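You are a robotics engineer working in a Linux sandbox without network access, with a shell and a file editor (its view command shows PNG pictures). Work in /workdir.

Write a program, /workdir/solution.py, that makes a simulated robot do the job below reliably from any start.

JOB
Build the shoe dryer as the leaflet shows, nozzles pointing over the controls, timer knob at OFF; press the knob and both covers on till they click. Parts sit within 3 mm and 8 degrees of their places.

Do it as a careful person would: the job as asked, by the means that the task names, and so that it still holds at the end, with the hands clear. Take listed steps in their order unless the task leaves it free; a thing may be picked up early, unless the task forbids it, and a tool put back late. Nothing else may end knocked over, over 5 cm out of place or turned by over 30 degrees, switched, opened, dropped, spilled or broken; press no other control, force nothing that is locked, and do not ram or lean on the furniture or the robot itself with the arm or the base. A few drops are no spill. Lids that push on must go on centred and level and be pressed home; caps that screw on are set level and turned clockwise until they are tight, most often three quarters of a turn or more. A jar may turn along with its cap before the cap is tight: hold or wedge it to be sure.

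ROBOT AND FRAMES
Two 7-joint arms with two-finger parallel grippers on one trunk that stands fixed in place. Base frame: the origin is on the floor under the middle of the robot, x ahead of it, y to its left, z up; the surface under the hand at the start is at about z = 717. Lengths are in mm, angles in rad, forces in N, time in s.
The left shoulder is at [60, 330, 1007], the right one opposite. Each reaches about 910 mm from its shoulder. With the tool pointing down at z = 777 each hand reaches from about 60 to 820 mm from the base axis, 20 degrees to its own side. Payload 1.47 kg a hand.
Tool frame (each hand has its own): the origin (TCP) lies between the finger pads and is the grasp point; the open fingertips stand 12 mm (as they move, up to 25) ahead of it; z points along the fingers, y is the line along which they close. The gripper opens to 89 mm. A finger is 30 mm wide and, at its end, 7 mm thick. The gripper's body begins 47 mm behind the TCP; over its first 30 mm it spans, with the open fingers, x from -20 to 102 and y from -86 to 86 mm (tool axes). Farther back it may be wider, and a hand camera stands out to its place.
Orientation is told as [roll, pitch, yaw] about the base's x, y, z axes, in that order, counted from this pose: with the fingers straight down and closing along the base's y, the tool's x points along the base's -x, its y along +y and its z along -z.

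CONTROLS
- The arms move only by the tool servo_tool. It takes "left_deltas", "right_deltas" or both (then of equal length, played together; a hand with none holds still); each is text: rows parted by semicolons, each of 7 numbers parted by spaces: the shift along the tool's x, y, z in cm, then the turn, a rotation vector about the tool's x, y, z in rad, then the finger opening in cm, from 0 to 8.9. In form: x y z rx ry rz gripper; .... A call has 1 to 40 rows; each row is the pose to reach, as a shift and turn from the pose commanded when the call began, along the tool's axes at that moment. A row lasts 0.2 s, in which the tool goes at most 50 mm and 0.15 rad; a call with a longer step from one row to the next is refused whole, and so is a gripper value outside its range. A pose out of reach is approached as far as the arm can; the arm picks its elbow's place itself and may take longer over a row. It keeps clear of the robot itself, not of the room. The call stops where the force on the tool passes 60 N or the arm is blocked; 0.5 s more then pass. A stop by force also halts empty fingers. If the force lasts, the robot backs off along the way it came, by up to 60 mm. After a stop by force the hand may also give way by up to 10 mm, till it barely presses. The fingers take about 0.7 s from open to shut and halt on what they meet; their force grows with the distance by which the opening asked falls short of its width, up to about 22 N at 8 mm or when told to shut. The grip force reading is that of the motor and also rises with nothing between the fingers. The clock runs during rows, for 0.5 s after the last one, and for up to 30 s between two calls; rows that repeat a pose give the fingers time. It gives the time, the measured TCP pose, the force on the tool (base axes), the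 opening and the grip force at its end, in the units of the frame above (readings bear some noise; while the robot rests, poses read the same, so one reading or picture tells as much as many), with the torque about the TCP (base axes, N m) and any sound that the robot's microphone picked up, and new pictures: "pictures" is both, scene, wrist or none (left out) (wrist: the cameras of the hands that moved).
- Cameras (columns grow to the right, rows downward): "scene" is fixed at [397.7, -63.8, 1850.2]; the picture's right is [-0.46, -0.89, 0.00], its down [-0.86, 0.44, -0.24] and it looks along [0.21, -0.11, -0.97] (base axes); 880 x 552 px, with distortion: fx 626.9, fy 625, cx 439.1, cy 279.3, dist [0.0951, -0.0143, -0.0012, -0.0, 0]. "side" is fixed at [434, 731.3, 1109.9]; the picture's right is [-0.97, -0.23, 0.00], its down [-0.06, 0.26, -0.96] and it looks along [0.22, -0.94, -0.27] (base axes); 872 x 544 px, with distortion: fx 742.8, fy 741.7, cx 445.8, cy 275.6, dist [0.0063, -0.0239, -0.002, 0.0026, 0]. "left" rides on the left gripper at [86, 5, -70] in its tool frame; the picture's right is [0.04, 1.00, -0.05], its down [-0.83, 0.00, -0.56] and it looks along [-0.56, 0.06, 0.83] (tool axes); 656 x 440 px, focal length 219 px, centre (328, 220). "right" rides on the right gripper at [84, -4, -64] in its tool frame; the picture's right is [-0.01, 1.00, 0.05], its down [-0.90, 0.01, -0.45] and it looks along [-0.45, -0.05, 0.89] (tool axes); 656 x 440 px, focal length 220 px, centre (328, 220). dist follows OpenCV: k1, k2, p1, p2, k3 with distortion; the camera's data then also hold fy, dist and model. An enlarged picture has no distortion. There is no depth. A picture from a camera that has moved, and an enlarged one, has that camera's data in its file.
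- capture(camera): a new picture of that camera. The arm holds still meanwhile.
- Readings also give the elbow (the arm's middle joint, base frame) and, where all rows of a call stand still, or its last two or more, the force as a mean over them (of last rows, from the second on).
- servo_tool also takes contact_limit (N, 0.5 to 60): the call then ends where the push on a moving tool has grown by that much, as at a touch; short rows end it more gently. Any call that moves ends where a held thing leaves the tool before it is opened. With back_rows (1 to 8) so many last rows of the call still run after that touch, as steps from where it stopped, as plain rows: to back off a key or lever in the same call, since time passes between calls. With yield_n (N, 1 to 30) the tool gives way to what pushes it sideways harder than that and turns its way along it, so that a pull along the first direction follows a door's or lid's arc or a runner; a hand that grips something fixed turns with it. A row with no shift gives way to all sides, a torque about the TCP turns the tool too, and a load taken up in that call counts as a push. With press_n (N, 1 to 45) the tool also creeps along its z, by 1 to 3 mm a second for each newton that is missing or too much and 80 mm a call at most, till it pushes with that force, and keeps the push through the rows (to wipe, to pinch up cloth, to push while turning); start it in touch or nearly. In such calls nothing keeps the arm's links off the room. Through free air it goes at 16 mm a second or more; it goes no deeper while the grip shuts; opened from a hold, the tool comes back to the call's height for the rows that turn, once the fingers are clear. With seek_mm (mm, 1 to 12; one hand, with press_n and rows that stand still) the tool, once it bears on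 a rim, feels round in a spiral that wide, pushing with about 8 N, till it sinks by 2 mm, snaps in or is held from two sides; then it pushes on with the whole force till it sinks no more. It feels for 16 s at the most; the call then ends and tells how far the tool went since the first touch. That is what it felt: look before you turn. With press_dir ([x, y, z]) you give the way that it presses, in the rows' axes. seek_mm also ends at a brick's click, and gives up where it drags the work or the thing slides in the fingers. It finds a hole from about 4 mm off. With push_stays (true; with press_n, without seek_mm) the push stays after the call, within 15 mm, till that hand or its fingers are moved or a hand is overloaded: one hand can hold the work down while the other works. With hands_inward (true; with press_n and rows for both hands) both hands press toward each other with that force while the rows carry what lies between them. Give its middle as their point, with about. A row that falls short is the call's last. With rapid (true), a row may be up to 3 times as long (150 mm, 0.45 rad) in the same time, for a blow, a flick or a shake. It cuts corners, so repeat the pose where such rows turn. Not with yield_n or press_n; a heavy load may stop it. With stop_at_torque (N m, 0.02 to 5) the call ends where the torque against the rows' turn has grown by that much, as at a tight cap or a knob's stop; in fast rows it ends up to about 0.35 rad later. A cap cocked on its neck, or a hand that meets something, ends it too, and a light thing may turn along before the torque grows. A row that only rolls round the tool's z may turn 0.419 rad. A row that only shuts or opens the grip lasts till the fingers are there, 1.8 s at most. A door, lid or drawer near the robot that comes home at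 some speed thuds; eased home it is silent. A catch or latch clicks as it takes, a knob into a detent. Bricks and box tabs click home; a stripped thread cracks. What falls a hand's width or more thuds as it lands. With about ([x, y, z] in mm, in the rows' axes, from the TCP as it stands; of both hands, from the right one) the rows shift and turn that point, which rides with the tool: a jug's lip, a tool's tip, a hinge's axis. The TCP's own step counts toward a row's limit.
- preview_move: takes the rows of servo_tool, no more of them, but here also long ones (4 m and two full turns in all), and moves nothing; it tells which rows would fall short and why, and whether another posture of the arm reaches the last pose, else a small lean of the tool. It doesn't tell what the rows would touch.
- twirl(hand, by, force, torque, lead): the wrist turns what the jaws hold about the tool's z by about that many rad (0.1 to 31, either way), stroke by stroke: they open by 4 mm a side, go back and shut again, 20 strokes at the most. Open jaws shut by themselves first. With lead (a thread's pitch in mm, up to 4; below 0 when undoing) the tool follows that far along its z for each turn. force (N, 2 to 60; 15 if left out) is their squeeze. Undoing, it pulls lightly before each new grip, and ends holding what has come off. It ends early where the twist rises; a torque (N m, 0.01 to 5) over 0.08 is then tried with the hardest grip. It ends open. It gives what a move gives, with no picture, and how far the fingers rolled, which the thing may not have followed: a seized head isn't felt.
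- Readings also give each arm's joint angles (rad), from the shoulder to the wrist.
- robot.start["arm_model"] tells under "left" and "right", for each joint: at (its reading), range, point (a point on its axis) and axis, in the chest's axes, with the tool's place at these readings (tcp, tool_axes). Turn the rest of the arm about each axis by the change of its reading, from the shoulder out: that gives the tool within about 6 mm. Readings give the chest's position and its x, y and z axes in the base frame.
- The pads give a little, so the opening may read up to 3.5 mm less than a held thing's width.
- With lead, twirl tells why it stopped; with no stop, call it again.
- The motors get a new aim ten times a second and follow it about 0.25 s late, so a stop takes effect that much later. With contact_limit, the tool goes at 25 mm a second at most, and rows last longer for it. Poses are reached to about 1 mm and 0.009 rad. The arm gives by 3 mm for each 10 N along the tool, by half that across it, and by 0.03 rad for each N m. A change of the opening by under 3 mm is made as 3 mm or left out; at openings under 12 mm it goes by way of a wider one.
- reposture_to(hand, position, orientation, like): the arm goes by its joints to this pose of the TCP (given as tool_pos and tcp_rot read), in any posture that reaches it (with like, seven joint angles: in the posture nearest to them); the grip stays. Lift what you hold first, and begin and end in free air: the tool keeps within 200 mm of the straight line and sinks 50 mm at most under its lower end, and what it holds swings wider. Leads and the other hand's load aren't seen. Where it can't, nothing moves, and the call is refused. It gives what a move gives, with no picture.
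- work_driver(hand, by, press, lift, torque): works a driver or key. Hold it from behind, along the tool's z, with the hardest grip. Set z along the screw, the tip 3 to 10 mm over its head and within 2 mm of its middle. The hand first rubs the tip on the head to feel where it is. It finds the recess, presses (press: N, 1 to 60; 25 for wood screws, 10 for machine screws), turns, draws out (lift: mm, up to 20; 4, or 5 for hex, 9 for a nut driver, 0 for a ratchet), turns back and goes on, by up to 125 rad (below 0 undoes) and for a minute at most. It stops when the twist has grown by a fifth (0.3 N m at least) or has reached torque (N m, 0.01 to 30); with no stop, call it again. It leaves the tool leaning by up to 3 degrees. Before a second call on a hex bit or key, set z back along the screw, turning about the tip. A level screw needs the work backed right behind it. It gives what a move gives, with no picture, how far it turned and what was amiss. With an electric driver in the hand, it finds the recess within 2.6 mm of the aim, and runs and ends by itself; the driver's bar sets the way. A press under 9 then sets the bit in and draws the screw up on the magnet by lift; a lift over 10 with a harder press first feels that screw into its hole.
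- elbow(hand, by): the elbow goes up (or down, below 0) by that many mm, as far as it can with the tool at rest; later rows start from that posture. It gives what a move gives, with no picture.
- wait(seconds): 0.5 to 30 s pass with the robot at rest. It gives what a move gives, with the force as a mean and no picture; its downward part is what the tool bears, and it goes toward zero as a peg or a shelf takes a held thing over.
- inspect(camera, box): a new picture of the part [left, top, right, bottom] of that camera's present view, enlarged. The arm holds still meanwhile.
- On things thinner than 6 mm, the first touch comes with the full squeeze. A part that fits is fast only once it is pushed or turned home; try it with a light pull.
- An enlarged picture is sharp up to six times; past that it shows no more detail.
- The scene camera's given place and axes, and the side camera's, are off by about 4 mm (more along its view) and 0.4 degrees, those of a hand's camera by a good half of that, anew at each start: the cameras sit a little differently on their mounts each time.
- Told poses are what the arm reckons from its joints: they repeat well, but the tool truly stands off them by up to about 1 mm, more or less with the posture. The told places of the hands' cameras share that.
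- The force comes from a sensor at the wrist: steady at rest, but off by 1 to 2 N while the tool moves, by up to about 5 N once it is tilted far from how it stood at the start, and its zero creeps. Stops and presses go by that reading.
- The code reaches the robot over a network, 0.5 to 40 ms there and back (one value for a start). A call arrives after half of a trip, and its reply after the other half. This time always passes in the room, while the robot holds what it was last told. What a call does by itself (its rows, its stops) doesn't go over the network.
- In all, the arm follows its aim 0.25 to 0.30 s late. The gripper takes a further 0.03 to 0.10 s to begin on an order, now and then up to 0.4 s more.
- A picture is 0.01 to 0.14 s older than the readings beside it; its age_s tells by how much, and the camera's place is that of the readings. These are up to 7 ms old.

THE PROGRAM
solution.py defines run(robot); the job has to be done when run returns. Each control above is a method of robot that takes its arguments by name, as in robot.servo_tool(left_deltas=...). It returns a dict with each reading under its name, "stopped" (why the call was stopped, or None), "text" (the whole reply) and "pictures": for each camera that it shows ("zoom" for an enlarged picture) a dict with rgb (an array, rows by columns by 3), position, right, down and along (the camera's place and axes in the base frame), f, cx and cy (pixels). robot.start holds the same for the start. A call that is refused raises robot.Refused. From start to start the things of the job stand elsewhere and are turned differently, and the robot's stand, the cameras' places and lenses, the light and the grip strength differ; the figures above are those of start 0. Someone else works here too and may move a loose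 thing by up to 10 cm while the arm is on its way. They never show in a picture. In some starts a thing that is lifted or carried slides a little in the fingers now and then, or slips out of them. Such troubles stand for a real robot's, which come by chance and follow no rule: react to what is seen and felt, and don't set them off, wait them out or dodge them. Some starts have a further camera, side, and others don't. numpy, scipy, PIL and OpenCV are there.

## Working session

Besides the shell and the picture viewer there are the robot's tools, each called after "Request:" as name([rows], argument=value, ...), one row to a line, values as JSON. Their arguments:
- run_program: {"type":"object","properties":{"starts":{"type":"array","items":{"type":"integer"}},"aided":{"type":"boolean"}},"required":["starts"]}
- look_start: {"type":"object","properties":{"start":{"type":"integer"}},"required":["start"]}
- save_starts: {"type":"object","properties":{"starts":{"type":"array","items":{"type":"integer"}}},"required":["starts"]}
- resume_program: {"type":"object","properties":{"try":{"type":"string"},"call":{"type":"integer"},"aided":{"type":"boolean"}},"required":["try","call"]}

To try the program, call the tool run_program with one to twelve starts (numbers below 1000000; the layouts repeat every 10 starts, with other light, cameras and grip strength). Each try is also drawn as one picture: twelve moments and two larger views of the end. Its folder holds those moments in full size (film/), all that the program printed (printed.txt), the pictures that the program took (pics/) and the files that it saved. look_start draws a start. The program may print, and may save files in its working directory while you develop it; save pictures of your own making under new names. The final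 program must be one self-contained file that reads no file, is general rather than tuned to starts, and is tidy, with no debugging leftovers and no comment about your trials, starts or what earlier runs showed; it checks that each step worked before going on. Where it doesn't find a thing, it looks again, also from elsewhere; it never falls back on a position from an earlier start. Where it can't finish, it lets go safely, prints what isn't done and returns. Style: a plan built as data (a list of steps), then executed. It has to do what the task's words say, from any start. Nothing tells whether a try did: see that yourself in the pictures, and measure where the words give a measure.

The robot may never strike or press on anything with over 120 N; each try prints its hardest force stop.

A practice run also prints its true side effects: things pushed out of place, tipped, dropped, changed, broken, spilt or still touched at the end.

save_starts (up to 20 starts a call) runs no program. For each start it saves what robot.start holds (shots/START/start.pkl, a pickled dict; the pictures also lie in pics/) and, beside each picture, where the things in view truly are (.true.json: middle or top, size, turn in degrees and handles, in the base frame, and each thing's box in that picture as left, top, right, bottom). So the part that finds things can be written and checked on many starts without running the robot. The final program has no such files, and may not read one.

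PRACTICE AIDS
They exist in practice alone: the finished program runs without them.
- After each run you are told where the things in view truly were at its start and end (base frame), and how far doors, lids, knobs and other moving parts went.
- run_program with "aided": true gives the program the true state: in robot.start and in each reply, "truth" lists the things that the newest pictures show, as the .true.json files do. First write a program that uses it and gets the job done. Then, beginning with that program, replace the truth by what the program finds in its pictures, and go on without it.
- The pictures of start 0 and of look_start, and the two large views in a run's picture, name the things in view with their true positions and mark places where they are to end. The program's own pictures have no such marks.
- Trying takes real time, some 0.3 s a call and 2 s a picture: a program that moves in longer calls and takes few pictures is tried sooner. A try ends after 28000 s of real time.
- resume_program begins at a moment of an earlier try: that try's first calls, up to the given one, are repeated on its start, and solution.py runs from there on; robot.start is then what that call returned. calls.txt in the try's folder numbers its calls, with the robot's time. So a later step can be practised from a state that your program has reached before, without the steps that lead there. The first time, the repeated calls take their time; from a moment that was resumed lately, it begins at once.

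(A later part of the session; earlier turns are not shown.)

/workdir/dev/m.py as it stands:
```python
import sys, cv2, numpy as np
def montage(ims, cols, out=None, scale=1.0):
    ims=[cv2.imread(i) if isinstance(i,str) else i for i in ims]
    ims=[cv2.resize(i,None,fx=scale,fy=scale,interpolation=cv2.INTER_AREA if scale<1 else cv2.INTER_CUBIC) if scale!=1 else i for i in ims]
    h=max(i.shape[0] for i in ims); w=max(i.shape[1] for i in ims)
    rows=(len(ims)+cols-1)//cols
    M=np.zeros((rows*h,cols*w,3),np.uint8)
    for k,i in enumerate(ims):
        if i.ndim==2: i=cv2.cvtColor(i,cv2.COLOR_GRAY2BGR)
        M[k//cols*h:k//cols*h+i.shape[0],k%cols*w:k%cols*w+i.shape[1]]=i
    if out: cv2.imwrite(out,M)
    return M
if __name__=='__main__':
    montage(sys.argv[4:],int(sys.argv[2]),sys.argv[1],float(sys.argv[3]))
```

View /workdir/runs/026_start212/film.png

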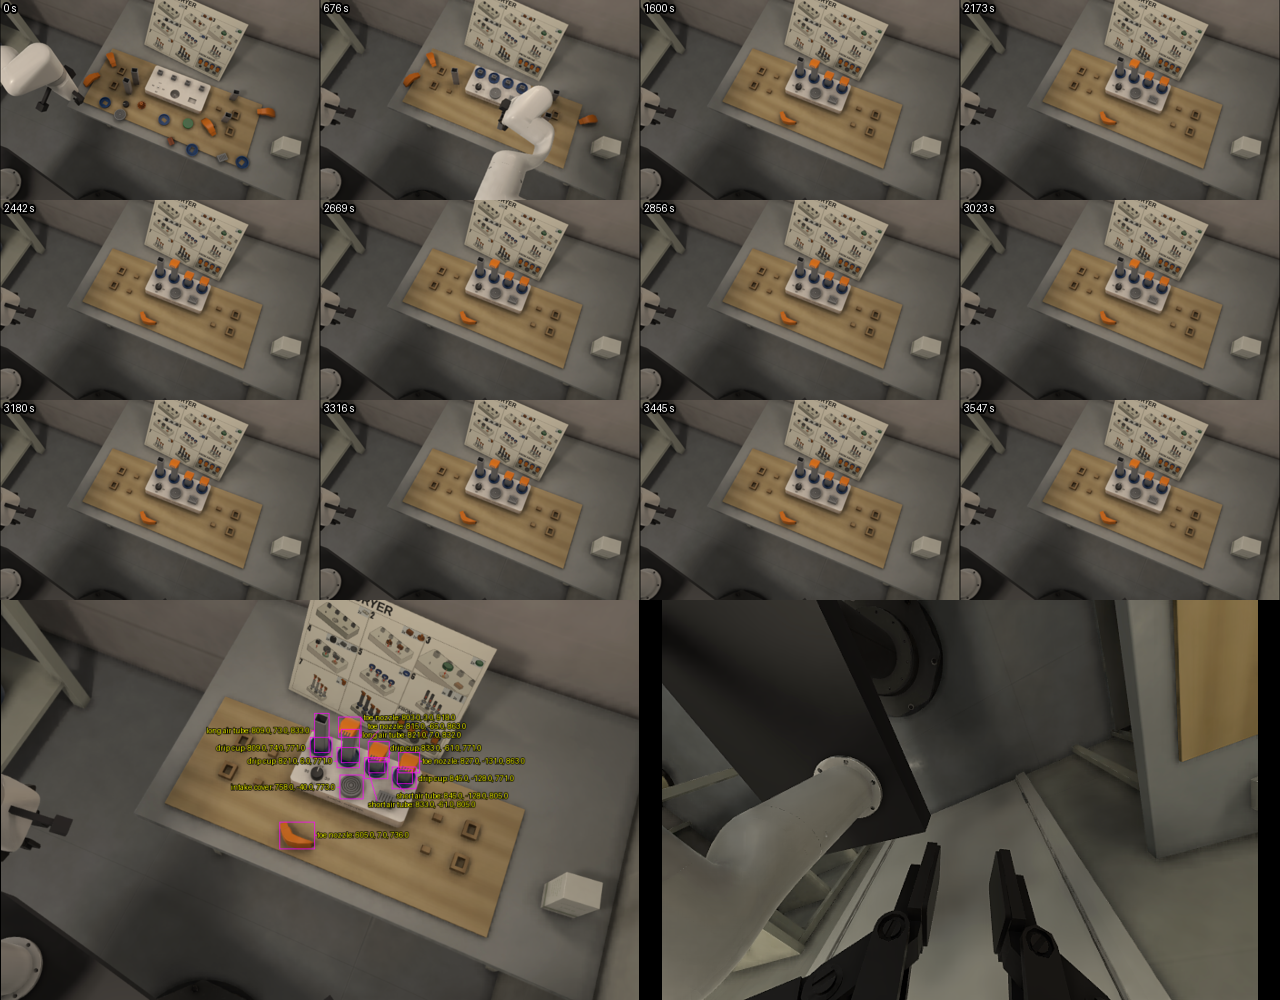

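```bash
cd /workdir && grep -nE "MOVE|==== turn|in hand|close |TROUBLE" runs/026_start212/log.txt | awk '/turn 24 /{f=1} f' | head -70 | cut -c1-260
```

```text
995:1274 ==== turn 24 call 972 done 15 missing []
996:1275 MOVE nozzle right cost 8.26 lean 50>10 w 36.99 open [53. 53.] tips [  0.  -20.5  53.1] from [596.1  47.5 726.9] yaw 10.0 tilt 60.6 to holder [ 749.6 -329.6  721.7] yaw -170.0 tilt 0.0 short 0.00
1002:1281   close nozzle 0.87 307.24 0.35 [ 1.38 -0.45 -2.07] [597.4  47.1 724.8] yaw 10.4 tilt 60.2 176 
1003:1281 MOVE nozzle right cost 7.68 lean 50>10 w 36.99 open [53. 53.] tips [  0.  -20.5  53.1] from [597.4  47.1 727.8] yaw 10.4 tilt 60.2 to holder [ 749.6 -329.6  721.7] yaw -170.0 tilt 0.0 short 0.00
1008:1288   in hand nozzle 0.84 261.53 0.25 [-2.31  0.43  2.94] [ 0.77 -0.08 -0.69] 177 
1019:1307   in hand nozzle 0.91 387.88 0.24 [-0.14 -0.61 -0.47] [0.33 0.57 0.25] 179 
1031:1327 ==== turn 25 call 1007 done 15 missing []
1032:1327 MOVE nozzle right cost 3.39 lean 29>30 w 36.99 open [53. 46.] tips [  0.  -12.3  43.5] from [ 749.1 -328.8  720.2] yaw -170.5 tilt 0.1 to seat [ 844.2 -127.4  826.8] yaw -79.7 tilt 0.0 short 0
1038:1333   close nozzle 0.95 267.25 0.50 [ 0.61  0.37 -0.21] [ 749.7 -328.4  720. ] yaw -169.7 tilt 2.1 182 
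1039:1333 MOVE nozzle right cost 2.92 lean 32>30 w 36.99 open [53. 46.] tips [  0.  -12.3  43.5] from [ 749.7 -328.4  722. ] yaw -169.7 tilt 2.1 to seat [ 844.2 -127.4  826.8] yaw -79.7 tilt 0.0 short 0
1044:1340   in hand nozzle 0.93 213.21 0.43 [-0.62 -0.52  1.51] [ 1.25 -0.01  0.14] 183 
1051:1349   in hand nozzle 0.93 286.94 0.35 [-0.05  0.13 -0.65] [ 0.08 -0.73  0.62] 185 
1070:1369 ==== turn 26 call 1042 done 16 missing []
1071:1371 MOVE nozzle right cost 14.18 lean 49>49 w 27.70 open [44. 44.] tips [ 0.   4.6 23.5] from [ 863.1 -422.   719.9] yaw 46.7 tilt 60.9 to board [ 660.9 -235.9  727.8] yaw -170.1 tilt 60.8 short 0.00
1078:1377   close nozzle 0.89 226.57 0.64 [ 0.3   0.43 -2.13] [ 863.4 -421.5  717.8] yaw 47.0 tilt 60.5 190 
1079:1377 MOVE nozzle right cost 14.18 lean 49>49 w 27.70 open [44. 44.] tips [ 0.   4.6 23.5] from [ 863.1 -422.   719.9] yaw 46.7 tilt 60.9 to board [ 660.9 -235.9  727.8] yaw -170.1 tilt 60.8 short 0.00
1084:1383   in hand nozzle 0.92 209.50 0.43 [-1.31  1.09  0.69] [-0.35 -2.01 -0.6 ] 191 
1098:1403   in hand nozzle 0.93 207.44 0.45 [ 0.57  0.7  -0.66] [-0.34 -0.41 -0.14] 192 
1109:1415 ==== turn 27 call 1080 done 16 missing []
1110:1417 MOVE nozzle left cost 8.38 lean 30>29 w 36.99 open [53. 53.] tips [  0.  -25.6  57.4] from [ 661.  -236.1  726.8] yaw -169.9 tilt 60.9 to holder [650.9 234.4 721.7] yaw 9.8 tilt 0.0 short 0.00
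1116:1424   close nozzle 0.86 289.20 0.39 [-0.81 -0.9  -0.22] [ 660.2 -237.   726.6] yaw -170.4 tilt 61.8 195 
1117:1424 MOVE nozzle left cost 7.85 lean 31>29 w 36.99 open [53. 53.] tips [  0.  -26.6  55.7] from [ 660.2 -237.   729.3] yaw -170.4 tilt 61.8 to holder [650.9 234.4 721.7] yaw 9.8 tilt 0.0 short 0.00
1122:1430   in hand nozzle 0.91 225.84 0.36 [-0.28  0.01  1.53] [ 0.19 -0.53  0.33] 196 
1131:1447   in hand nozzle 0.93 350.37 0.29 [0.3  0.38 0.18] [-0.23  0.23 -0.01] 198 
1148:1471 ==== turn 28 call 1117 done 16 missing []
1149:1471 MOVE nozzle left cost 4.47 lean 43>43 w 21.08 open [31. 30.] tips [ -0.1 -11.5  48.2] from [652.1 233.6 722.4] yaw 9.8 tilt 0.5 to seat [819.8   7.2 882.3] yaw -79.7 tilt 0.0 short 0
1155:1477   close nozzle 0.87 255.35 0.73 [-0.02  0.1  -2.01] [652.1 233.7 720.4] yaw 10.0 tilt 1.0 201 
1156:1477 MOVE nozzle left cost 4.08 lean 44>43 w 21.08 open [31. 30.] tips [ -0.1 -11.5  48.2] from [652.1 233.7 721.9] yaw 10.0 tilt 1.0 to seat [819.8   7.2 882.3] yaw -79.7 tilt 0.0 short 0
1161:1489   in hand nozzle 0.90 227.15 0.77 [-0.9   2.65 -0.74] [-1.69 -0.83 -1.14] 202 
1167:1497   in hand nozzle 0.89 381.40 0.56 [-0.91 -0.    1.44] [-1.03  0.24  0.03] 204 
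1188:1523 ==== turn 29 call 1153 done 17 missing []
1189:1524 MOVE nozzle left cost 15.43 lean 15>20 w 36.99 open [53. 53.] tips [  0.  -18.3  57.8] from [702.4 189.  742.4] yaw 97.6 tilt 105.0 to board [598.9 120.8 761.8] yaw -170.1 tilt 140.1 short 0.00
1193:1529   close nozzle 0.85 296.07 0.48 [-0.06 -0.66 -1.68] [702.3 188.4 740.7] yaw 96.9 tilt 105.8 211 
1207:1551 MOVE nozzle left cost 14.74 lean 14>20 w 36.99 open [53. 53.] tips [  0.  -18.3  57.8] from [702.3 188.4 741.5] yaw 96.9 tilt 105.8 to board [598.9 120.8 761.8] yaw -170.1 tilt 140.1 short 0.00
1212:1570   in hand nozzle 0.86 260.57 0.34 [1.17 1.25 0.47] [-0.4   0.18  0.96] 212 
1219:1579   in hand nozzle 0.85 259.01 0.35 [-0.52  0.06  0.47] [-0.27 -0.09 -0.06] 213 
1231:1592 ==== turn 30 call 1182 done 17 missing []
1232:1593 MOVE nozzle right cost 11.01 lean 54>55 w 22.23 open [32. 38.] tips [ 1.8  0.  23. ] from [599.1 120.4 760.7] yaw -170.1 tilt 139.8 to board [626.8 -24.4 733.7] yaw -80.1 tilt 84.1 short 0.00
1244:1602   close nozzle 0.78 253.30 0.61 [ 2.19  4.38 -1.6 ] [601.3 124.8 759.1] yaw -170.7 tilt 138.9 215 
1246:1626 MOVE nozzle right cost 10.25 lean 53>55 w 22.23 open [38. 38.] tips [ 1.8  0.  23. ] from [584.8 123.1 761.9] yaw -169.9 tilt 139.5 to board [628.7  52.  733.7] yaw -80.1 tilt 84.1 short 0.00
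1248:1640   close nozzle 0.77 259.27 0.55 [12.97  2.22 -1.84] [597.8 125.3 760.1] yaw -170.1 tilt 139.3 216 
1250:1660 MOVE nozzle right cost 10.25 lean 53>55 w 22.23 open [38. 38.] tips [ 1.8  0.  23. ] from [584.8 123.1 761.9] yaw -169.9 tilt 139.5 to board [628.7  52.  733.7] yaw -80.1 tilt 84.1 short 0.00
1255:1676   in hand nozzle 0.85 220.70 0.48 [-9.5   1.63 10.92] [-0.35  4.35 -2.42] 217 
1271:1695   in hand nozzle 0.87 196.37 0.46 [-0.15  0.52 -0.52] [-1.09 -4.03  0.81] 218 
1282:1705 ==== turn 31 call 1228 done 17 missing []
1283:1705 MOVE nozzle right cost 5.40 lean 44>55 w 21.08 open [37. 30.] tips [  0.4 -11.3  48.1] from [627.6  49.9 732.9] yaw -78.2 tilt 81.6 to seat [807.6  74.5 882.3] yaw -79.7 tilt 0.0 short 0
1292:1711   close nozzle 0.80 242.34 0.78 [ 0.76 -0.5  -1.78] [628.4  49.4 731.2] yaw -69.9 tilt 86.2 220 
1293:1712 MOVE nozzle right cost 4.92 lean 46>55 w 21.08 open [37. 30.] tips [  0.4 -11.3  48.1] from [628.4  49.4 735.7] yaw -69.9 tilt 86.2 to seat [807.6  74.5 882.3] yaw -79.7 tilt 0.0 short 0
1298:1718   in hand nozzle 0.93 159.73 1.31 [-4.27  1.49  2.31] [1.17 1.62 1.51] 221 
1314:1735   in hand nozzle 0.92 161.22 1.49 [-0.89  1.16  0.41] [-0.48 -0.15  0.48] 222 
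1324:1745 ==== turn 32 call 1269 done 17 missing []
1325:1745 MOVE nozzle right cost 5.42 lean 44>55 w 21.08 open [37. 30.] tips [  0.4 -11.3  48.1] from [608.5  46.6 734. ] yaw 72.9 tilt 84.0 to seat [807.6  74.5 882.3] yaw -79.7 tilt 0.0 short 0
1330:1750   close nozzle 0.76 246.53 0.67 [ 0.76  4.29 -8.7 ] [609.3  50.9 725.3] yaw 109.9 tilt 88.5 224 
1331:1750 MOVE nozzle right cost 5.16 lean 47>55 w 21.08 open [37. 30.] tips [  0.4 -11.3  48.1] from [609.3  50.9 737.9] yaw 109.9 tilt 88.5 to seat [807.6  74.5 882.3] yaw -79.7 tilt 0.0 short 0
1336:1757   in hand nozzle 0.88 166.48 1.08 [-8.69  2.35  3.32] [ 1.39 -1.    2.22] 225 
1338:1760   in hand nozzle 0.91 166.49 0.98 [-0.02 -0.24  0.15] [0.02 0.17 0.22] 226 
1351:1772 ==== turn 33 call 1294 done 17 missing []
1352:1772 MOVE nozzle right cost 5.45 lean 44>55 w 21.08 open [37. 30.] tips [  0.4 -11.3  48.1] from [611.1  44.8 734.1] yaw 69.1 tilt 84.4 to seat [807.6  74.5 882.3] yaw -79.7 tilt 0.0 short 0
1357:1776   close nozzle 0.78 247.16 0.68 [ 2.51  4.02 -8.64] [613.6  48.8 725.4] yaw 116.1 tilt 88.7 228 
1358:1776 MOVE nozzle right cost 5.17 lean 46>55 w 21.08 open [37. 30.] tips [  0.4 -11.3  48.1] from [613.6  48.8 737.9] yaw 116.1 tilt 88.7 to seat [807.6  74.5 882.3] yaw -79.7 tilt 0.0 short 0
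1363:1783   in hand nozzle 0.89 167.96 1.06 [-8.18  1.99  3.52] [ 1.36 -0.63  2.23] 229 
1365:1785   in hand nozzle 0.91 156.74 1.02 [0.22 0.64 0.05] [-1.18  0.93 -1.28] 230 
1377:1797 ==== turn 34 call 1318 done 17 missing []
1378:1797 MOVE nozzle right cost 5.42 lean 44>55 w 21.08 open [37. 30.] tips [  0.4 -11.3  48.1] from [608.7  46.9 734.1] yaw 75.6 tilt 84.1 to seat [807.6  74.5 882.3] yaw -79.7 tilt 0.0 short 0
1383:1801   close nozzle 0.78 246.45 0.67 [ 1.18  4.18 -9.16] [609.9  51.1 724.9] yaw 115.7 tilt 88.7 232 
1384:1801 MOVE nozzle right cost 5.16 lean 47>55 w 21.08 open [37. 30.] tips [  0.4 -11.3  48.1] from [609.9  51.1 738. ] yaw 115.7 tilt 88.7 to seat [807.6  74.5 882.3] yaw -79.7 tilt 0.0 short 0
1389:1807   in hand nozzle 0.88 166.48 1.08 [-8.03  1.86  3.  ] [ 1.58 -0.77  2.11] 233 
1391:1809   in hand nozzle 0.89 166.53 0.98 [-0.6   0.01  0.34] [-0.    0.01  0.06] 234 
1402:1820 ==== turn 35 call 1341 done 17 missing []
1403:1820 MOVE nozzle right cost 5.44 lean 45>55 w 21.08 open [37. 30.] tips [  0.4 -11.3  48.1] from [609.6  47.2 732.8] yaw 56.1 tilt 84.0 to seat [807.6  74.5 882.3] yaw -79.7 tilt 0.0 short 0
```

```bash
cd /workdir && sed -n 1283,1352p runs/026_start212/log.txt | cut -c1-240; cat src/c_kit.py
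```

```text
1705 MOVE nozzle right cost 5.40 lean 44>55 w 21.08 open [37. 30.] tips [  0.4 -11.3  48.1] from [627.6  49.9 732.9] yaw -78.2 tilt 81.6 to seat [807.6  74.5 882.3] yaw -79.7 tilt 0.0 short 0
1706    #1229 t=1556 r 2  at [ 325.1 -287.6  995.5] err [ 0.2  0.3 -0.3] 0.004 o 37.30 F [-0.7  0.6 -0.4] elb 37  ['stops so far: 1']
1707    #1230 t=1557 r 2  at [ 357.3 -231.8  967.8] err [-0.9 -0.1  0.3] 0.002 o 37.30 F [-0.6  0.7 -0.1] elb 77  ['stops so far: 1']
1707 reposture right 0.37 0.10 77.00 20.06 0.99 0.30 t=1557.9
1708    #1232 t=1559 r 3  at [ 408.4 -147.5  925.3] err [ 0.4 -0.   0.2] 0.005 o 37.30 F [-1.1  0.7 -0.7] elb 40  ['stops so far: 1']
1709 reposture right 0.43 0.02 40.34 1.92 0.78 0.43 t=1560.3
1709    #1234 t=1561 r 2  at [441.5 -91.  896.3] err [ 0.2  0.3 -0.5] 0.001 o 37.30 F [-0.4  0.4 -0.2] elb 1  ['stops so far: 1']
1710    #1235 t=1563 r 4  at [507.   20.8 839.6] err [-0.8 -0.3 -0.6] 0.004 o 37.30 F [-1.   0.7 -0.5] elb 12  ['stops so far: 1']
1711    #1236 t=1564 r 4  at [565.2 119.  790.4] err [-0.7 -0.3 -0.3] 0.005 o 37.30 F [-0.5  0.6 -0.4] elb 2  ['stops so far: 1']
1711   close nozzle 0.80 242.34 0.78 [ 0.76 -0.5  -1.78] [628.4  49.4 731.2] yaw -69.9 tilt 86.2 220 
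1712 MOVE nozzle right cost 4.92 lean 46>55 w 21.08 open [37. 30.] tips [  0.4 -11.3  48.1] from [628.4  49.4 735.7] yaw -69.9 tilt 86.2 to seat [807.6  74.5 882.3] yaw -79.7 tilt 0.0 short 0
1712    #1238 t=1566 r 2  at [573.1 119.1 779.9] err [ 0.1 -0.5 -0.7] 0.005 o 37.30 F [-0.7  0.3 -0.8] elb 0  ['stops so far: 1']
1714    #1239 t=1568 r 10 {'contact_limit': 5} at [593.5 105.  757.8] err [-0.4 -0.5  0.6] 0.006 o 37.30 F [-0.7  0.5 -0.5] elb 1  ['stops so far: 1']
1716    #1240 t=1569 r 1  at [593.6 105.  757.8] err [-0.3 -0.5  0.6] 0.006 o 21.20 F [-0.7  0.7 -0.6] elb 1  ['stops so far: 1']
1718    #1241 t=1571 r 7 {'contact_limit': 20} at [593.3 105.2 787.4] err [-0.6 -0.3  0.2] 0.005 o 21.20 F [-0.4  0.3 -0.9] elb 1  ['stops so far: 1']
1718   in hand nozzle 0.93 159.73 1.31 [-4.27  1.49  2.31] [1.17 1.62 1.51] 221 
1721    #1243 t=1573 r 5  at [593.6  90.3 812.2] err [-0.2 -0.3  0.1] 0.001 o 21.20 F [-0.5  0.5 -0.4] elb 10  ['stops so far: 1']
1722    #1244 t=1575 r 3  at [593.2  72.5 811.9] err [-0.4 -0.2 -0.2] 0.005 o 21.20 F [-0.5  0.3 -1. ] elb 27  ['stops so far: 1']
1724 reposture right 0.22 0.04 27.04 4.35 1.02 0.18 t=1576.5
1725    #1246 t=1578 r 3  at [593.9  55.  811.9] err [ 0.4  0.1 -0.2] 0.004 o 21.20 F [-0.4  0.7 -0.6] elb 30  ['stops so far: 1']
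1726 reposture right 0.23 0.07 30.83 10.23 0.78 0.16 t=1578.7
1726    #1248 t=1580 r 1  at [594.   48.8 812.2] err [ 0.5 -0.1  0.1] 0.003 o 21.20 F [-0.8  0.4 -0.7] elb 22  ['stops so far: 1']
1727    #1249 t=1581 r 2  at [593.   37.2 811.6] err [-0.4  0.2 -0.5] 0.003 o 21.20 F [-0.5  0.6 -0.5] elb 52  ['stops so far: 1']
1728 reposture right 0.36 0.14 52.05 19.41 0.77 0.27 t=1581.8
1729    #1251 t=1583 r 2  at [593.1  25.1 811.2] err [-0.2  0.  -0.9] 0.003 o 21.20 F [-1.   0.6 -0.4] elb 49  ['stops so far: 1']
1730 reposture right 0.35 0.14 49.53 18.45 0.30 0.23 t=1583.9
1731    #1253 t=1585 r 2  at [592.8  13.2 811.5] err [-0.4  0.1 -0.6] 0.004 o 21.20 F [-1.2  1.  -0.9] elb 41  ['stops so far: 1']
1732 reposture right 0.32 0.11 41.72 13.96 1.02 0.21 t=1585.9
1733    #1255 t=1587 r 4  at [593.3 -10.1 811.9] err [ 0.3  0.6 -0.2] 0.002 o 21.20 F [-0.9  0.7 -0.7] elb 41  ['stops so far: 1']
1734 reposture right 0.33 0.07 41.78 8.02 0.22 0.26 t=1588.4
1735    #1257 t=1590 r 3  at [593.1 -13.5 786.8] err [ 0.1  0.2 -0.3] 0.004 o 21.20 F [-0.9  0.7 -0.4] elb 12  ['stops so far: 1']
1735   in hand nozzle 0.92 161.22 1.49 [-0.89  1.16  0.41] [-0.48 -0.15  0.48] 222 
1737    #1259 t=1591 r 4  at [592.8 -13.5 766.7] err [ 0.3  0.5 -0.5] 0.005 o 21.20 F [-1.   1.2 -0.7] elb 15  ['stops so far: 1']
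1738    #1260 t=1593 r 5 {'contact_limit': 3} at [592.5 -13.7 761.6] err [-0.   0.3  0. ] 0.005 o 21.20 F [-0.8  0.7 -0.4] elb 15  ['stops so far: 1']
1739    #1261 t=1594 r 1  at [592.5 -13.7 761.5] err [-0.   0.3 -0.1] 0.005 o 37.30 F [-0.8  0.7 -0.6] elb 15  ['stops so far: 1']
1740    #1262 t=1595 r 6  at [598.7 -45.  793.9] err [ 0.2 -0.1  0.1] 0.004 o 37.30 F [-1.   1.1 -0.7] elb 11  ['stops so far: 1']
1741    #1263 t=1597 r 5  at [ 502.7 -136.4  865. ] err [ 0.2  0.1 -0.5] 0.006 o 30.10 F [-0.8  0.6 -0.7] elb 1  ['stops so far: 1']
1741    #1264 t=1598 r 4  at [ 417.2 -217.8  928.9] err [-0.1  0.2 -0.4] 0.005 o 30.10 F [-0.8  0.7 -0.4] elb 4  ['stops so far: 1']
1742    #1265 t=1600 r 6  at [ 300.1 -330.  1016.4] err [ 0.1  0.  -0.6] 0.002 o 30.10 F [-0.8  0.7 -0.5] elb 10  ['stops so far: 1']
1743   base 0.98 [ 0.22  0.06 -0.  ] 0.05
1745   review nozzle False 0.80 319.11 [-1.13 -1.32  1.29]
1745 ==== turn 32 call 1269 done 17 missing []
1745 MOVE nozzle right cost 5.42 lean 44>55 w 21.08 open [37. 30.] tips [  0.4 -11.3  48.1] from [608.5  46.6 734. ] yaw 72.9 tilt 84.0 to seat [807.6  74.5 882.3] yaw -79.7 tilt 0.0 short 0
1747    #1270 t=1602 r 5  at [ 402.4 -231.3  937.7] err [ 0.4  0.5 -0.7] 0.009 o 37.30 F [-0.5  0.7 -0.4] elb 10  ['stops so far: 1']
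1748    #1271 t=1604 r 3  at [ 470.  -166.2  886.6] err [0.1 0.1 0.5] 0.001 o 37.30 F [-1.   0.7 -0.6] elb 0  ['stops so far: 1']
1749    #1272 t=1606 r 5  at [583.  -57.  799.2] err [-0.2  0.2  0.4] 0.005 o 37.30 F [-1.5  0.8 -0.5] elb 2  ['stops so far: 1']
1749    #1273 t=1607 r 1  at [594.2 -46.1 790.4] err [-0.4  0.2  0.3] 0.001 o 37.30 F [-1.   1.1  0.1] elb 5  ['stops so far: 1']
1750   close nozzle 0.76 246.53 0.67 [ 0.76  4.29 -8.7 ] [609.3  50.9 725.3] yaw 109.9 tilt 88.5 224 
1750 MOVE nozzle right cost 5.16 lean 47>55 w 21.08 open [37. 30.] tips [  0.4 -11.3  48.1] from [609.3  50.9 737.9] yaw 109.9 tilt 88.5 to seat [807.6  74.5 882.3] yaw -79.7 tilt 0.0 short 0
1751    #1275 t=1609 r 2  at [591.6 -38.  781. ] err [ 0.1 -0.2  0.4] 0.005 o 37.30 F [-1.3  0.2 -0.9] elb 11  ['stops so far: 1']
1752    #1276 t=1611 r 10 {'contact_limit': 5} at [589.5 -12.  757.5] err [-0.1 -0.   1. ] 0.003 o 37.30 F [-1.1  0.8 -0.4] elb 15  ['stops so far: 1']
1754    #1277 t=1612 r 1  at [589.5 -12.1 757.5] err [-0.1 -0.1  1. ] 0.003 o 21.60 F [-0.8  0.7 -0.3] elb 15  ['stops so far: 1']
1757    #1278 t=1614 r 7 {'contact_limit': 20} at [588.9 -12.2 786.5] err [-0.7 -0.2 -0. ] 0.003 o 21.60 F [-0.8  0.7 -0.6] elb 14  ['stops so far: 1']
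1757   in hand nozzle 0.88 166.48 1.08 [-8.69  2.35  3.32] [ 1.39 -1.    2.22] 225 
1759    #1280 t=1616 r 2  at [591.8 -12.4 788. ] err [-0.2  0.4 -0. ] 0.005 o 21.60 F [-1.   0.9 -0.5] elb 11  ['stops so far: 1']
1760   in hand nozzle 0.91 166.49 0.98 [-0.02 -0.24  0.15] [0.02 0.17 0.22] 226 
1761    #1282 t=1617 r 4  at [592.8 -13.5 767.8] err [ 0.2 -0.2  0.6] 0.006 o 21.60 F [-1.2  0.8 -0.5] elb 13  ['stops so far: 1']
1762    #1283 t=1618 r 3  at [592.1 -12.8 766.7] err [ 0.  -0.1  0. ] 0.007 o 21.60 F [-1.   0.6 -0.4] elb 12  ['stops so far: 1']
1763    #1284 t=1620 r 3  at [592.5 -13.1 768.1] err [ 0.2 -0.3  0.9] 0.005 o 21.60 F [-0.9  0.9 -0.6] elb 13  ['stops so far: 1']
1764    #1285 t=1621 r 6 {'contact_limit': 3} at [592.5 -12.9 761.6] err [ 0.2 -0.1  0.6] 0.005 o 21.60 F [-1.1  0.9 -0.3] elb 13  ['stops so far: 1']
1765    #1286 t=1622 r 1  at [592.5 -12.8 761.7] err [ 0.2 -0.   0.7] 0.005 o 37.30 F [-1.   0.8 -0.3] elb 13  ['stops so far: 1']
1766    #1287 t=1624 r 6  at [597.  -45.1 792.4] err [-0.5 -0.2  0.4] 0.003 o 37.30 F [-0.8  1.  -0.6] elb 9  ['stops so far: 1']
1767    #1288 t=1626 r 5  at [ 501.4 -136.5  864.5] err [-0.5  0.1  0.2] 0.003 o 30.40 F [-0.7  1.1 -0.6] elb 1  ['stops so far: 1']
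1768    #1289 t=1628 r 3  at [ 438.  -196.8  912.5] err [-0.1  0.8 -0. ] 0.002 o 30.40 F [-0.8  0.5 -0.5] elb 3  ['stops so far: 1']
1769    #1290 t=1629 r 5  at [ 331.6 -299.3  993.1] err [-0.3  0.2  0.2] 0.003 o 30.40 F [-0.6  1.  -0.5] elb 10  ['stops so far: 1']
1770    #1291 t=1630 r 2  at [ 299.5 -329.4 1016.9] err [-0.5  0.6 -0.1] 0.005 o 30.40 F [-1.1  0.7 -0.5] elb 10  ['stops so far: 1']
1771   base 0.98 [ 0.23  0.06 -0.  ] 0.05
1772   review nozzle False 0.80 319.62 [ 1.04 -2.75  2.12]
1772 ==== turn 33 call 1294 done 17 missing []
1772 MOVE nozzle right cost 5.45 lean 44>55 w 21.08 open [37. 30.] tips [  0.4 -11.3  48.1] from [611.1  44.8 734.1] yaw 69.1 tilt 84.4 to seat [807.6  74.5 882.3] yaw -79.7 tilt 0.0 short 0


# ======================================================================================
# The kit. Sizes are those of a kit of scale 1; the scale is measured on the dryer's base.
# A part's origin is the middle of its foot; the base's is the middle of its top face,
# with x along the row of spigots and y from the controls toward the spigots.
# ======================================================================================

BASE_SIZE, BASE_HEIGHT = np.array([289.1, 144.4]), 45.7
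BOARD_THICKNESS = 8.0
SPIGOTS = [(k * 71.35, 35.8) for k in (-1.5, -0.5, 0.5, 1.5)]
SPIGOT_HEIGHT, HOLDER_HEIGHT = 24.1, 14.8
WELL, POCKET, SHAFT = (0.0, -36.6), (86.65, -36.55), (-86.7, -36.55)
WELL_WIDTH, WELL_DEPTH, POCKET_DEPTH = 44.4, 30.2, 9.2
CUP_FLOOR, FILTER_PLUG, NOZZLE_PLUG = 2.9, 2.6, 15.7
TUBE_LENGTH = {"short tube": 76.7, "long tube": 134.6}
BALL = unit([v for v in itertools.product((-1, 0, 1), repeat=3) if any(v)])


def rounded(width, depth, z, corner):
    return oblong(width, depth, z, corner, per_corner=3)


def spigot(width, depth, height, x=0.0, y=0.0):
    steps = [(0, 0), (0, height - 3.4), (2.8, height)]
    return loft([oblong(width - less, depth - less, z, 0, x, y) for less, z in steps])


def lathed(profile, at=(0, 0), bored=False):
    return loft([circle(diameter, z, *at) for diameter, z in profile], bored)


def base_form():
    body = loft([oblong(*BASE_SIZE, z, 11.7, per_corner=8) for z in (-42.4, -0.1)]
                + [circle(WELL_WIDTH, z, *WELL) for z in (0, -WELL_DEPTH)])
    shaft = lathed([(5.6, 0), (5.6, 8), (3.6, 10)], SHAFT)
    spindle = lathed([(5, -WELL_DEPTH), (5, -12), (3, -10)], WELL)
    marks = [(oblong(15.3, 9.5, SPIGOT_HEIGHT + 0.1, 0, *at), -1) for at in SPIGOTS]
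    marks.append((oblong(35.7, 24.1, 0, 0, *POCKET), -1))
    return [body, shaft, spindle] + [spigot(23.3, 17.4, SPIGOT_HEIGHT, *at) for at in SPIGOTS], marks


def fan_form():
    wheel = lathed([(40.5, 0), (40.5, 1.9), (13.6, 1.9), (13.6, 26), (5.4, 26), (5.4, 0)], bored=True)
    blades = [loft([apply(spin(k * np.pi / 6), oblong(11.2, 1.1, z, 0, 13.6, 3.84)) for z in (1.9, 12.5)])
              for k in range(12)]
    return [wheel] + blades, []


def cedar_form():
    steps = [(1.4, 0), (0, 1.9), (0, 20.5), (3.5, 22.2)]
    return [loft([oblong(34.5 - less, 23 - less, z) for less, z in steps])], []


def filter_form():
    body = lathed([(41, 0), (43.5, FILTER_PLUG), (48.2, FILTER_PLUG), (48.2, 13.2), (45.8, 14.4)])
    return [body], [(circle(40.5, 14.4), 1)]


def knob_form():
    body = lathed([(6, 9), (6, 0), (30.6, 0), (30.6, 10.9), (28.9, 16.4), (27.4, 17.3)])
    return [body], [(oblong(2.6, 11.6, 17.7, 0, 0, 7.7), 1)]


def intake_form():
    body = lathed([(49, 12.5), (49, 0), (54.9, 0), (54.9, 16.3), (53.3, 17.4)])
    rings = [(circle(11.54 + 10.58 * k + 2.64 * side, 17.5), -side) for k in range(4) for side in (-1, 1)]
    return [body], rings


def lid_form():
    steps = [(35.3, 23.8, 13), (35.3, 23.8, 0), (41.3, 29.8, 0), (41.3, 29.8, 16.4), (40.2, 28.7, 17)]
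    return [loft([oblong(*step) for step in steps])], [(oblong(2.4, 19.35, 17.1, 0, 6.75 * k), -1) for k in range(-2, 3)]


def cup_form():
    wall = [circle(*step) for step in [(53.9, 0), (53.9, 12.5), (48.9, 12.5), (48.9, CUP_FLOOR)]]
    hole = [oblong(24 + more, 18.2 + more, z, 0.05, per_corner=8) for more, z in [(0, CUP_FLOOR), (2.4, 0)]]
    return [loft(wall + hole, bored=True)], []


def tube_form(height):
    steps = [(28.9, 23, 0, 2.6), (28.9, 23, height, 2.6), (24, 18.2, height, 0.05), (24, 18.2, 0, 0.05)]
    bores = [(oblong(24, 18.2, height), -1), (oblong(24, 18.2, 0)[::-1], -1)]
    return [loft([rounded(*step) for step in steps], bored=True)], bores


def nozzle_form():
    neck = [(20.5, 14.6, 0, 0.05), (23.3, 17.5, 2.9, 0.05), (23.3, 17.5, NOZZLE_PLUG, 0.05),
            (25.9, 20.2, NOZZLE_PLUG, 1), (28.9, 23.2, 18, 3.4), (28.9, 23.2, 34.5, 3.4)]
    head = [(14.8, 6, 47), (17.2, -14.2, 63.9), (17.5, -33.7, 65.6), (14, -34.2, 71.1), (12.1, -46.4, 73.8)]
    points = np.vstack([[side * x, y, z] + 1.9 * BALL for x, y, z in head for side in (1, -1)])
    slits = [(oblong(3.15, 8.2, 75.3, 0, 5.78 * k, -44.1), -1) for k in (-1.5, -0.5, 0.5, 1.5)]
    return [topped([rounded(*step) for step in neck], points)], slits


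def holder_form():
    steps = [(40.3, 34.2, 0), (40.3, 34.2, HOLDER_HEIGHT), (24.1, 18.2, HOLDER_HEIGHT), (24.1, 18.2, 0)]
    return [loft([oblong(*step) for step in steps], bored=True)], []


@dataclass
class Grip:
    """Two parallel faces to pinch: the closing axis, their distance, and their extent along the other two axes."""
    axis: np.ndarray
    width: float
    across: tuple
    height: tuple
    slant: float = 0.0      # of these axes, about the part's x
    origin: tuple = (0, 0, 0)


@dataclass(eq=False)
class Kind:
    name: str
    colour: str
    form: tuple
    turns: int                                  # like positions in a full turn about z
    usual: list                                 # own directions that commonly point down
    unusual: list = field(default_factory=list)
    grips: list = field(default_factory=list)
    is_round: bool = False                      # gripped alike from all sides

    def scaled(self, scale):
        solids, marks = self.form
        self.scale = scale
        self.shape = Shape([(v * scale, f) for v, f in solids], [(r * scale, s) for r, s in marks],
                           spacing=2.5 if self.name == "base" else 1.6)
        self.rests = [self._rest(down) for down in self.usual + self.unusual]
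        return self

    def _rest(self, down):
        """The pose, on the plane z = 0 and centred on the origin, of lying with about this side down."""
        shape, down = self.shape, unit(down)
        if abs(down).max() < 1:
            facets = ConvexHull(shape.corners - shape.weight_at).equations
            feet = -facets[:, 3:] * facets[:, :3]
            stable = facets[(feet @ facets[:, :3].T + facets[:, 3]).max(1) < 0.01, :3]
            down = stable[np.argmax(stable @ down)]
        return self.grounded(rot(swing(down, -Z)))

    def sides(self):
        """Own directions all round, evenly spread; those that look alike only once."""
        step, period = np.clip(7 / self.shape.radius, 0.2, 0.35), 2 * np.pi / self.turns
        return [rot(Z * azimuth) @ rot(Y * slope)[:, 2] for slope in np.arange(step / 2, np.pi, step)
                for azimuth in np.linspace(0, period, int(period * np.sin(slope) / step + 1), endpoint=False)]

    def lies_as_usual(self, T):
        return any(rest[2, :3] @ T[2, :3] > 0.8 for rest in self.rests[:len(self.usual)])

    def grounded(self, rotation):
        T = pose(rotation=rotation)
        return shifted(T, -np.r_[apply(T, self.shape.middle)[:2], apply(T, self.shape.corners)[:, 2].min()])


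def tube_kind(name):
    top = TUBE_LENGTH[name]
    spans = [(top - 24, top), (top - 44, top - 20), (20, 44), (0, 24)]
    grips = [grip for span in spans for grip in (Grip(X, 28.9, (-9, 9), span), Grip(Y, 23, (-12, 12), span))]
    grips += [Grip(Z, top, (-13.5, 13.5), (-10.5, 10.5))] if name == "short tube" else []
    return Kind(name, "grey", tube_form(top), 2, [-Z], [X, Y], grips)


def make_kinds(scale):
    kinds = [
        Kind("base", "white", base_form(), 1, [-Z]),
        Kind("drip cup", "blue", cup_form(), 2, [-Z], [Z, X, Y], [Grip(X, 53.9, (0, 0), (0, 12.5))], True),
        Kind("air filter", "green", filter_form(), 24, [-Z], [Z, Y], [Grip(X, 48.2, (0, 0), (2.6, 13.2))], True),
        Kind("nozzle", "red", nozzle_form(), 1, [-Z, (0, -0.87, -0.5), (1, 0, -0.1), (-1, 0, -0.1)],
             [(0, 0.64, 0.77)],
             [Grip(X, 38.6, (-33.7, -14.2), (64.7, 64.7)), Grip(X, 28.9, (-8, 8), (18, 34.5)),
              Grip(Y, 23.2, (-11, 11), (18, 34.5)), Grip(Y, 22, (-13, 13), (-9, 9), 0.75, (0, -11.5, 49.8))]),
        Kind("fan wheel", "red", fan_form(), 12, [-Z], [(0, 0.7, 0.7), (0, 1, 0.1)],
             [Grip(X, 13.6, (0, 0), (13.5, 26)), Grip(X, 40.5, (0, 0), (0, 6))], True),
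        Kind("intake cover", "grey", intake_form(), 24, [-Z], [Z, Y], [Grip(X, 54.9, (0, 0), (0, 16.3))], True),
        Kind("cedar cover", "grey", lid_form(), 2, [-Z], [Z, X, Y],
             [Grip(X, 41.3, (-14, 14), (0, 16.4)), Grip(Y, 29.8, (-20, 20), (0, 16.4))]),
        tube_kind("long tube"),
        tube_kind("short tube"),
        Kind("cedar block", "red", cedar_form(), 2, [-Z], [X, Y],
             [Grip(X, 34.5, (-11, 11), (2, 20.5)), Grip(Y, 23, (-17, 17), (2, 20.5))]),
        Kind("timer knob", "black", knob_form(), 1, [-Z], [Z, Y], [Grip(X, 30.6, (0, 0), (0, 14.5))], True),
        Kind("holder", "wood", holder_form(), 2, [-Z]),
        Kind("peg", "wood", ([spigot(22, 16.2, 13.5)], []), 2, [-Z]),
    ]
    return {kind.name: kind.scaled(scale) for kind in kinds}


@dataclass(eq=False)
class Thing:
    kind: Kind
    pose: np.ndarray = None     # None while its place is not known
    fitted: bool = False
    checks: int = 0             # how often it was checked in its seat since it was put there
    clicked: bool = False
    fetches: int = 0            # how often it was to be brought into the open ahead of its turn

    @property
    def middle(self):
        return apply(self.pose, self.kind.shape.middle)

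    @property
    def body(self):
        return self.kind.shape, self.pose

    @property
    def corners(self):
        return apply(self.pose, self.kind.shape.corners)
```

```bash
cd /workdir && R=runs/026_start212/ov; ls $R | sed -n 210,232p | tr '\n' ' '; python3 dev/m.py v/a.png 4 0.6 $R/215_* $R/216_* $R/217_* $R/218_* $R/220_* $R/221_* $R/222_* $R/223_* $R/224_* $R/225_* $R/226_* $R/227_*
```

```text
210_review.jpg 211_close.jpg 212_hand.jpg 213_hand.jpg 214_review.jpg 215_close.jpg 216_close.jpg 217_hand.jpg 218_hand.jpg 219_review.jpg 220_close.jpg 221_hand.jpg 222_hand.jpg 223_review.jpg 224_close.jpg 225_hand.jpg 226_hand.jpg 227_review.jpg 228_close.jpg 229_hand.jpg 230_hand.jpg 231_review.jpg 232_close.jpg 
```

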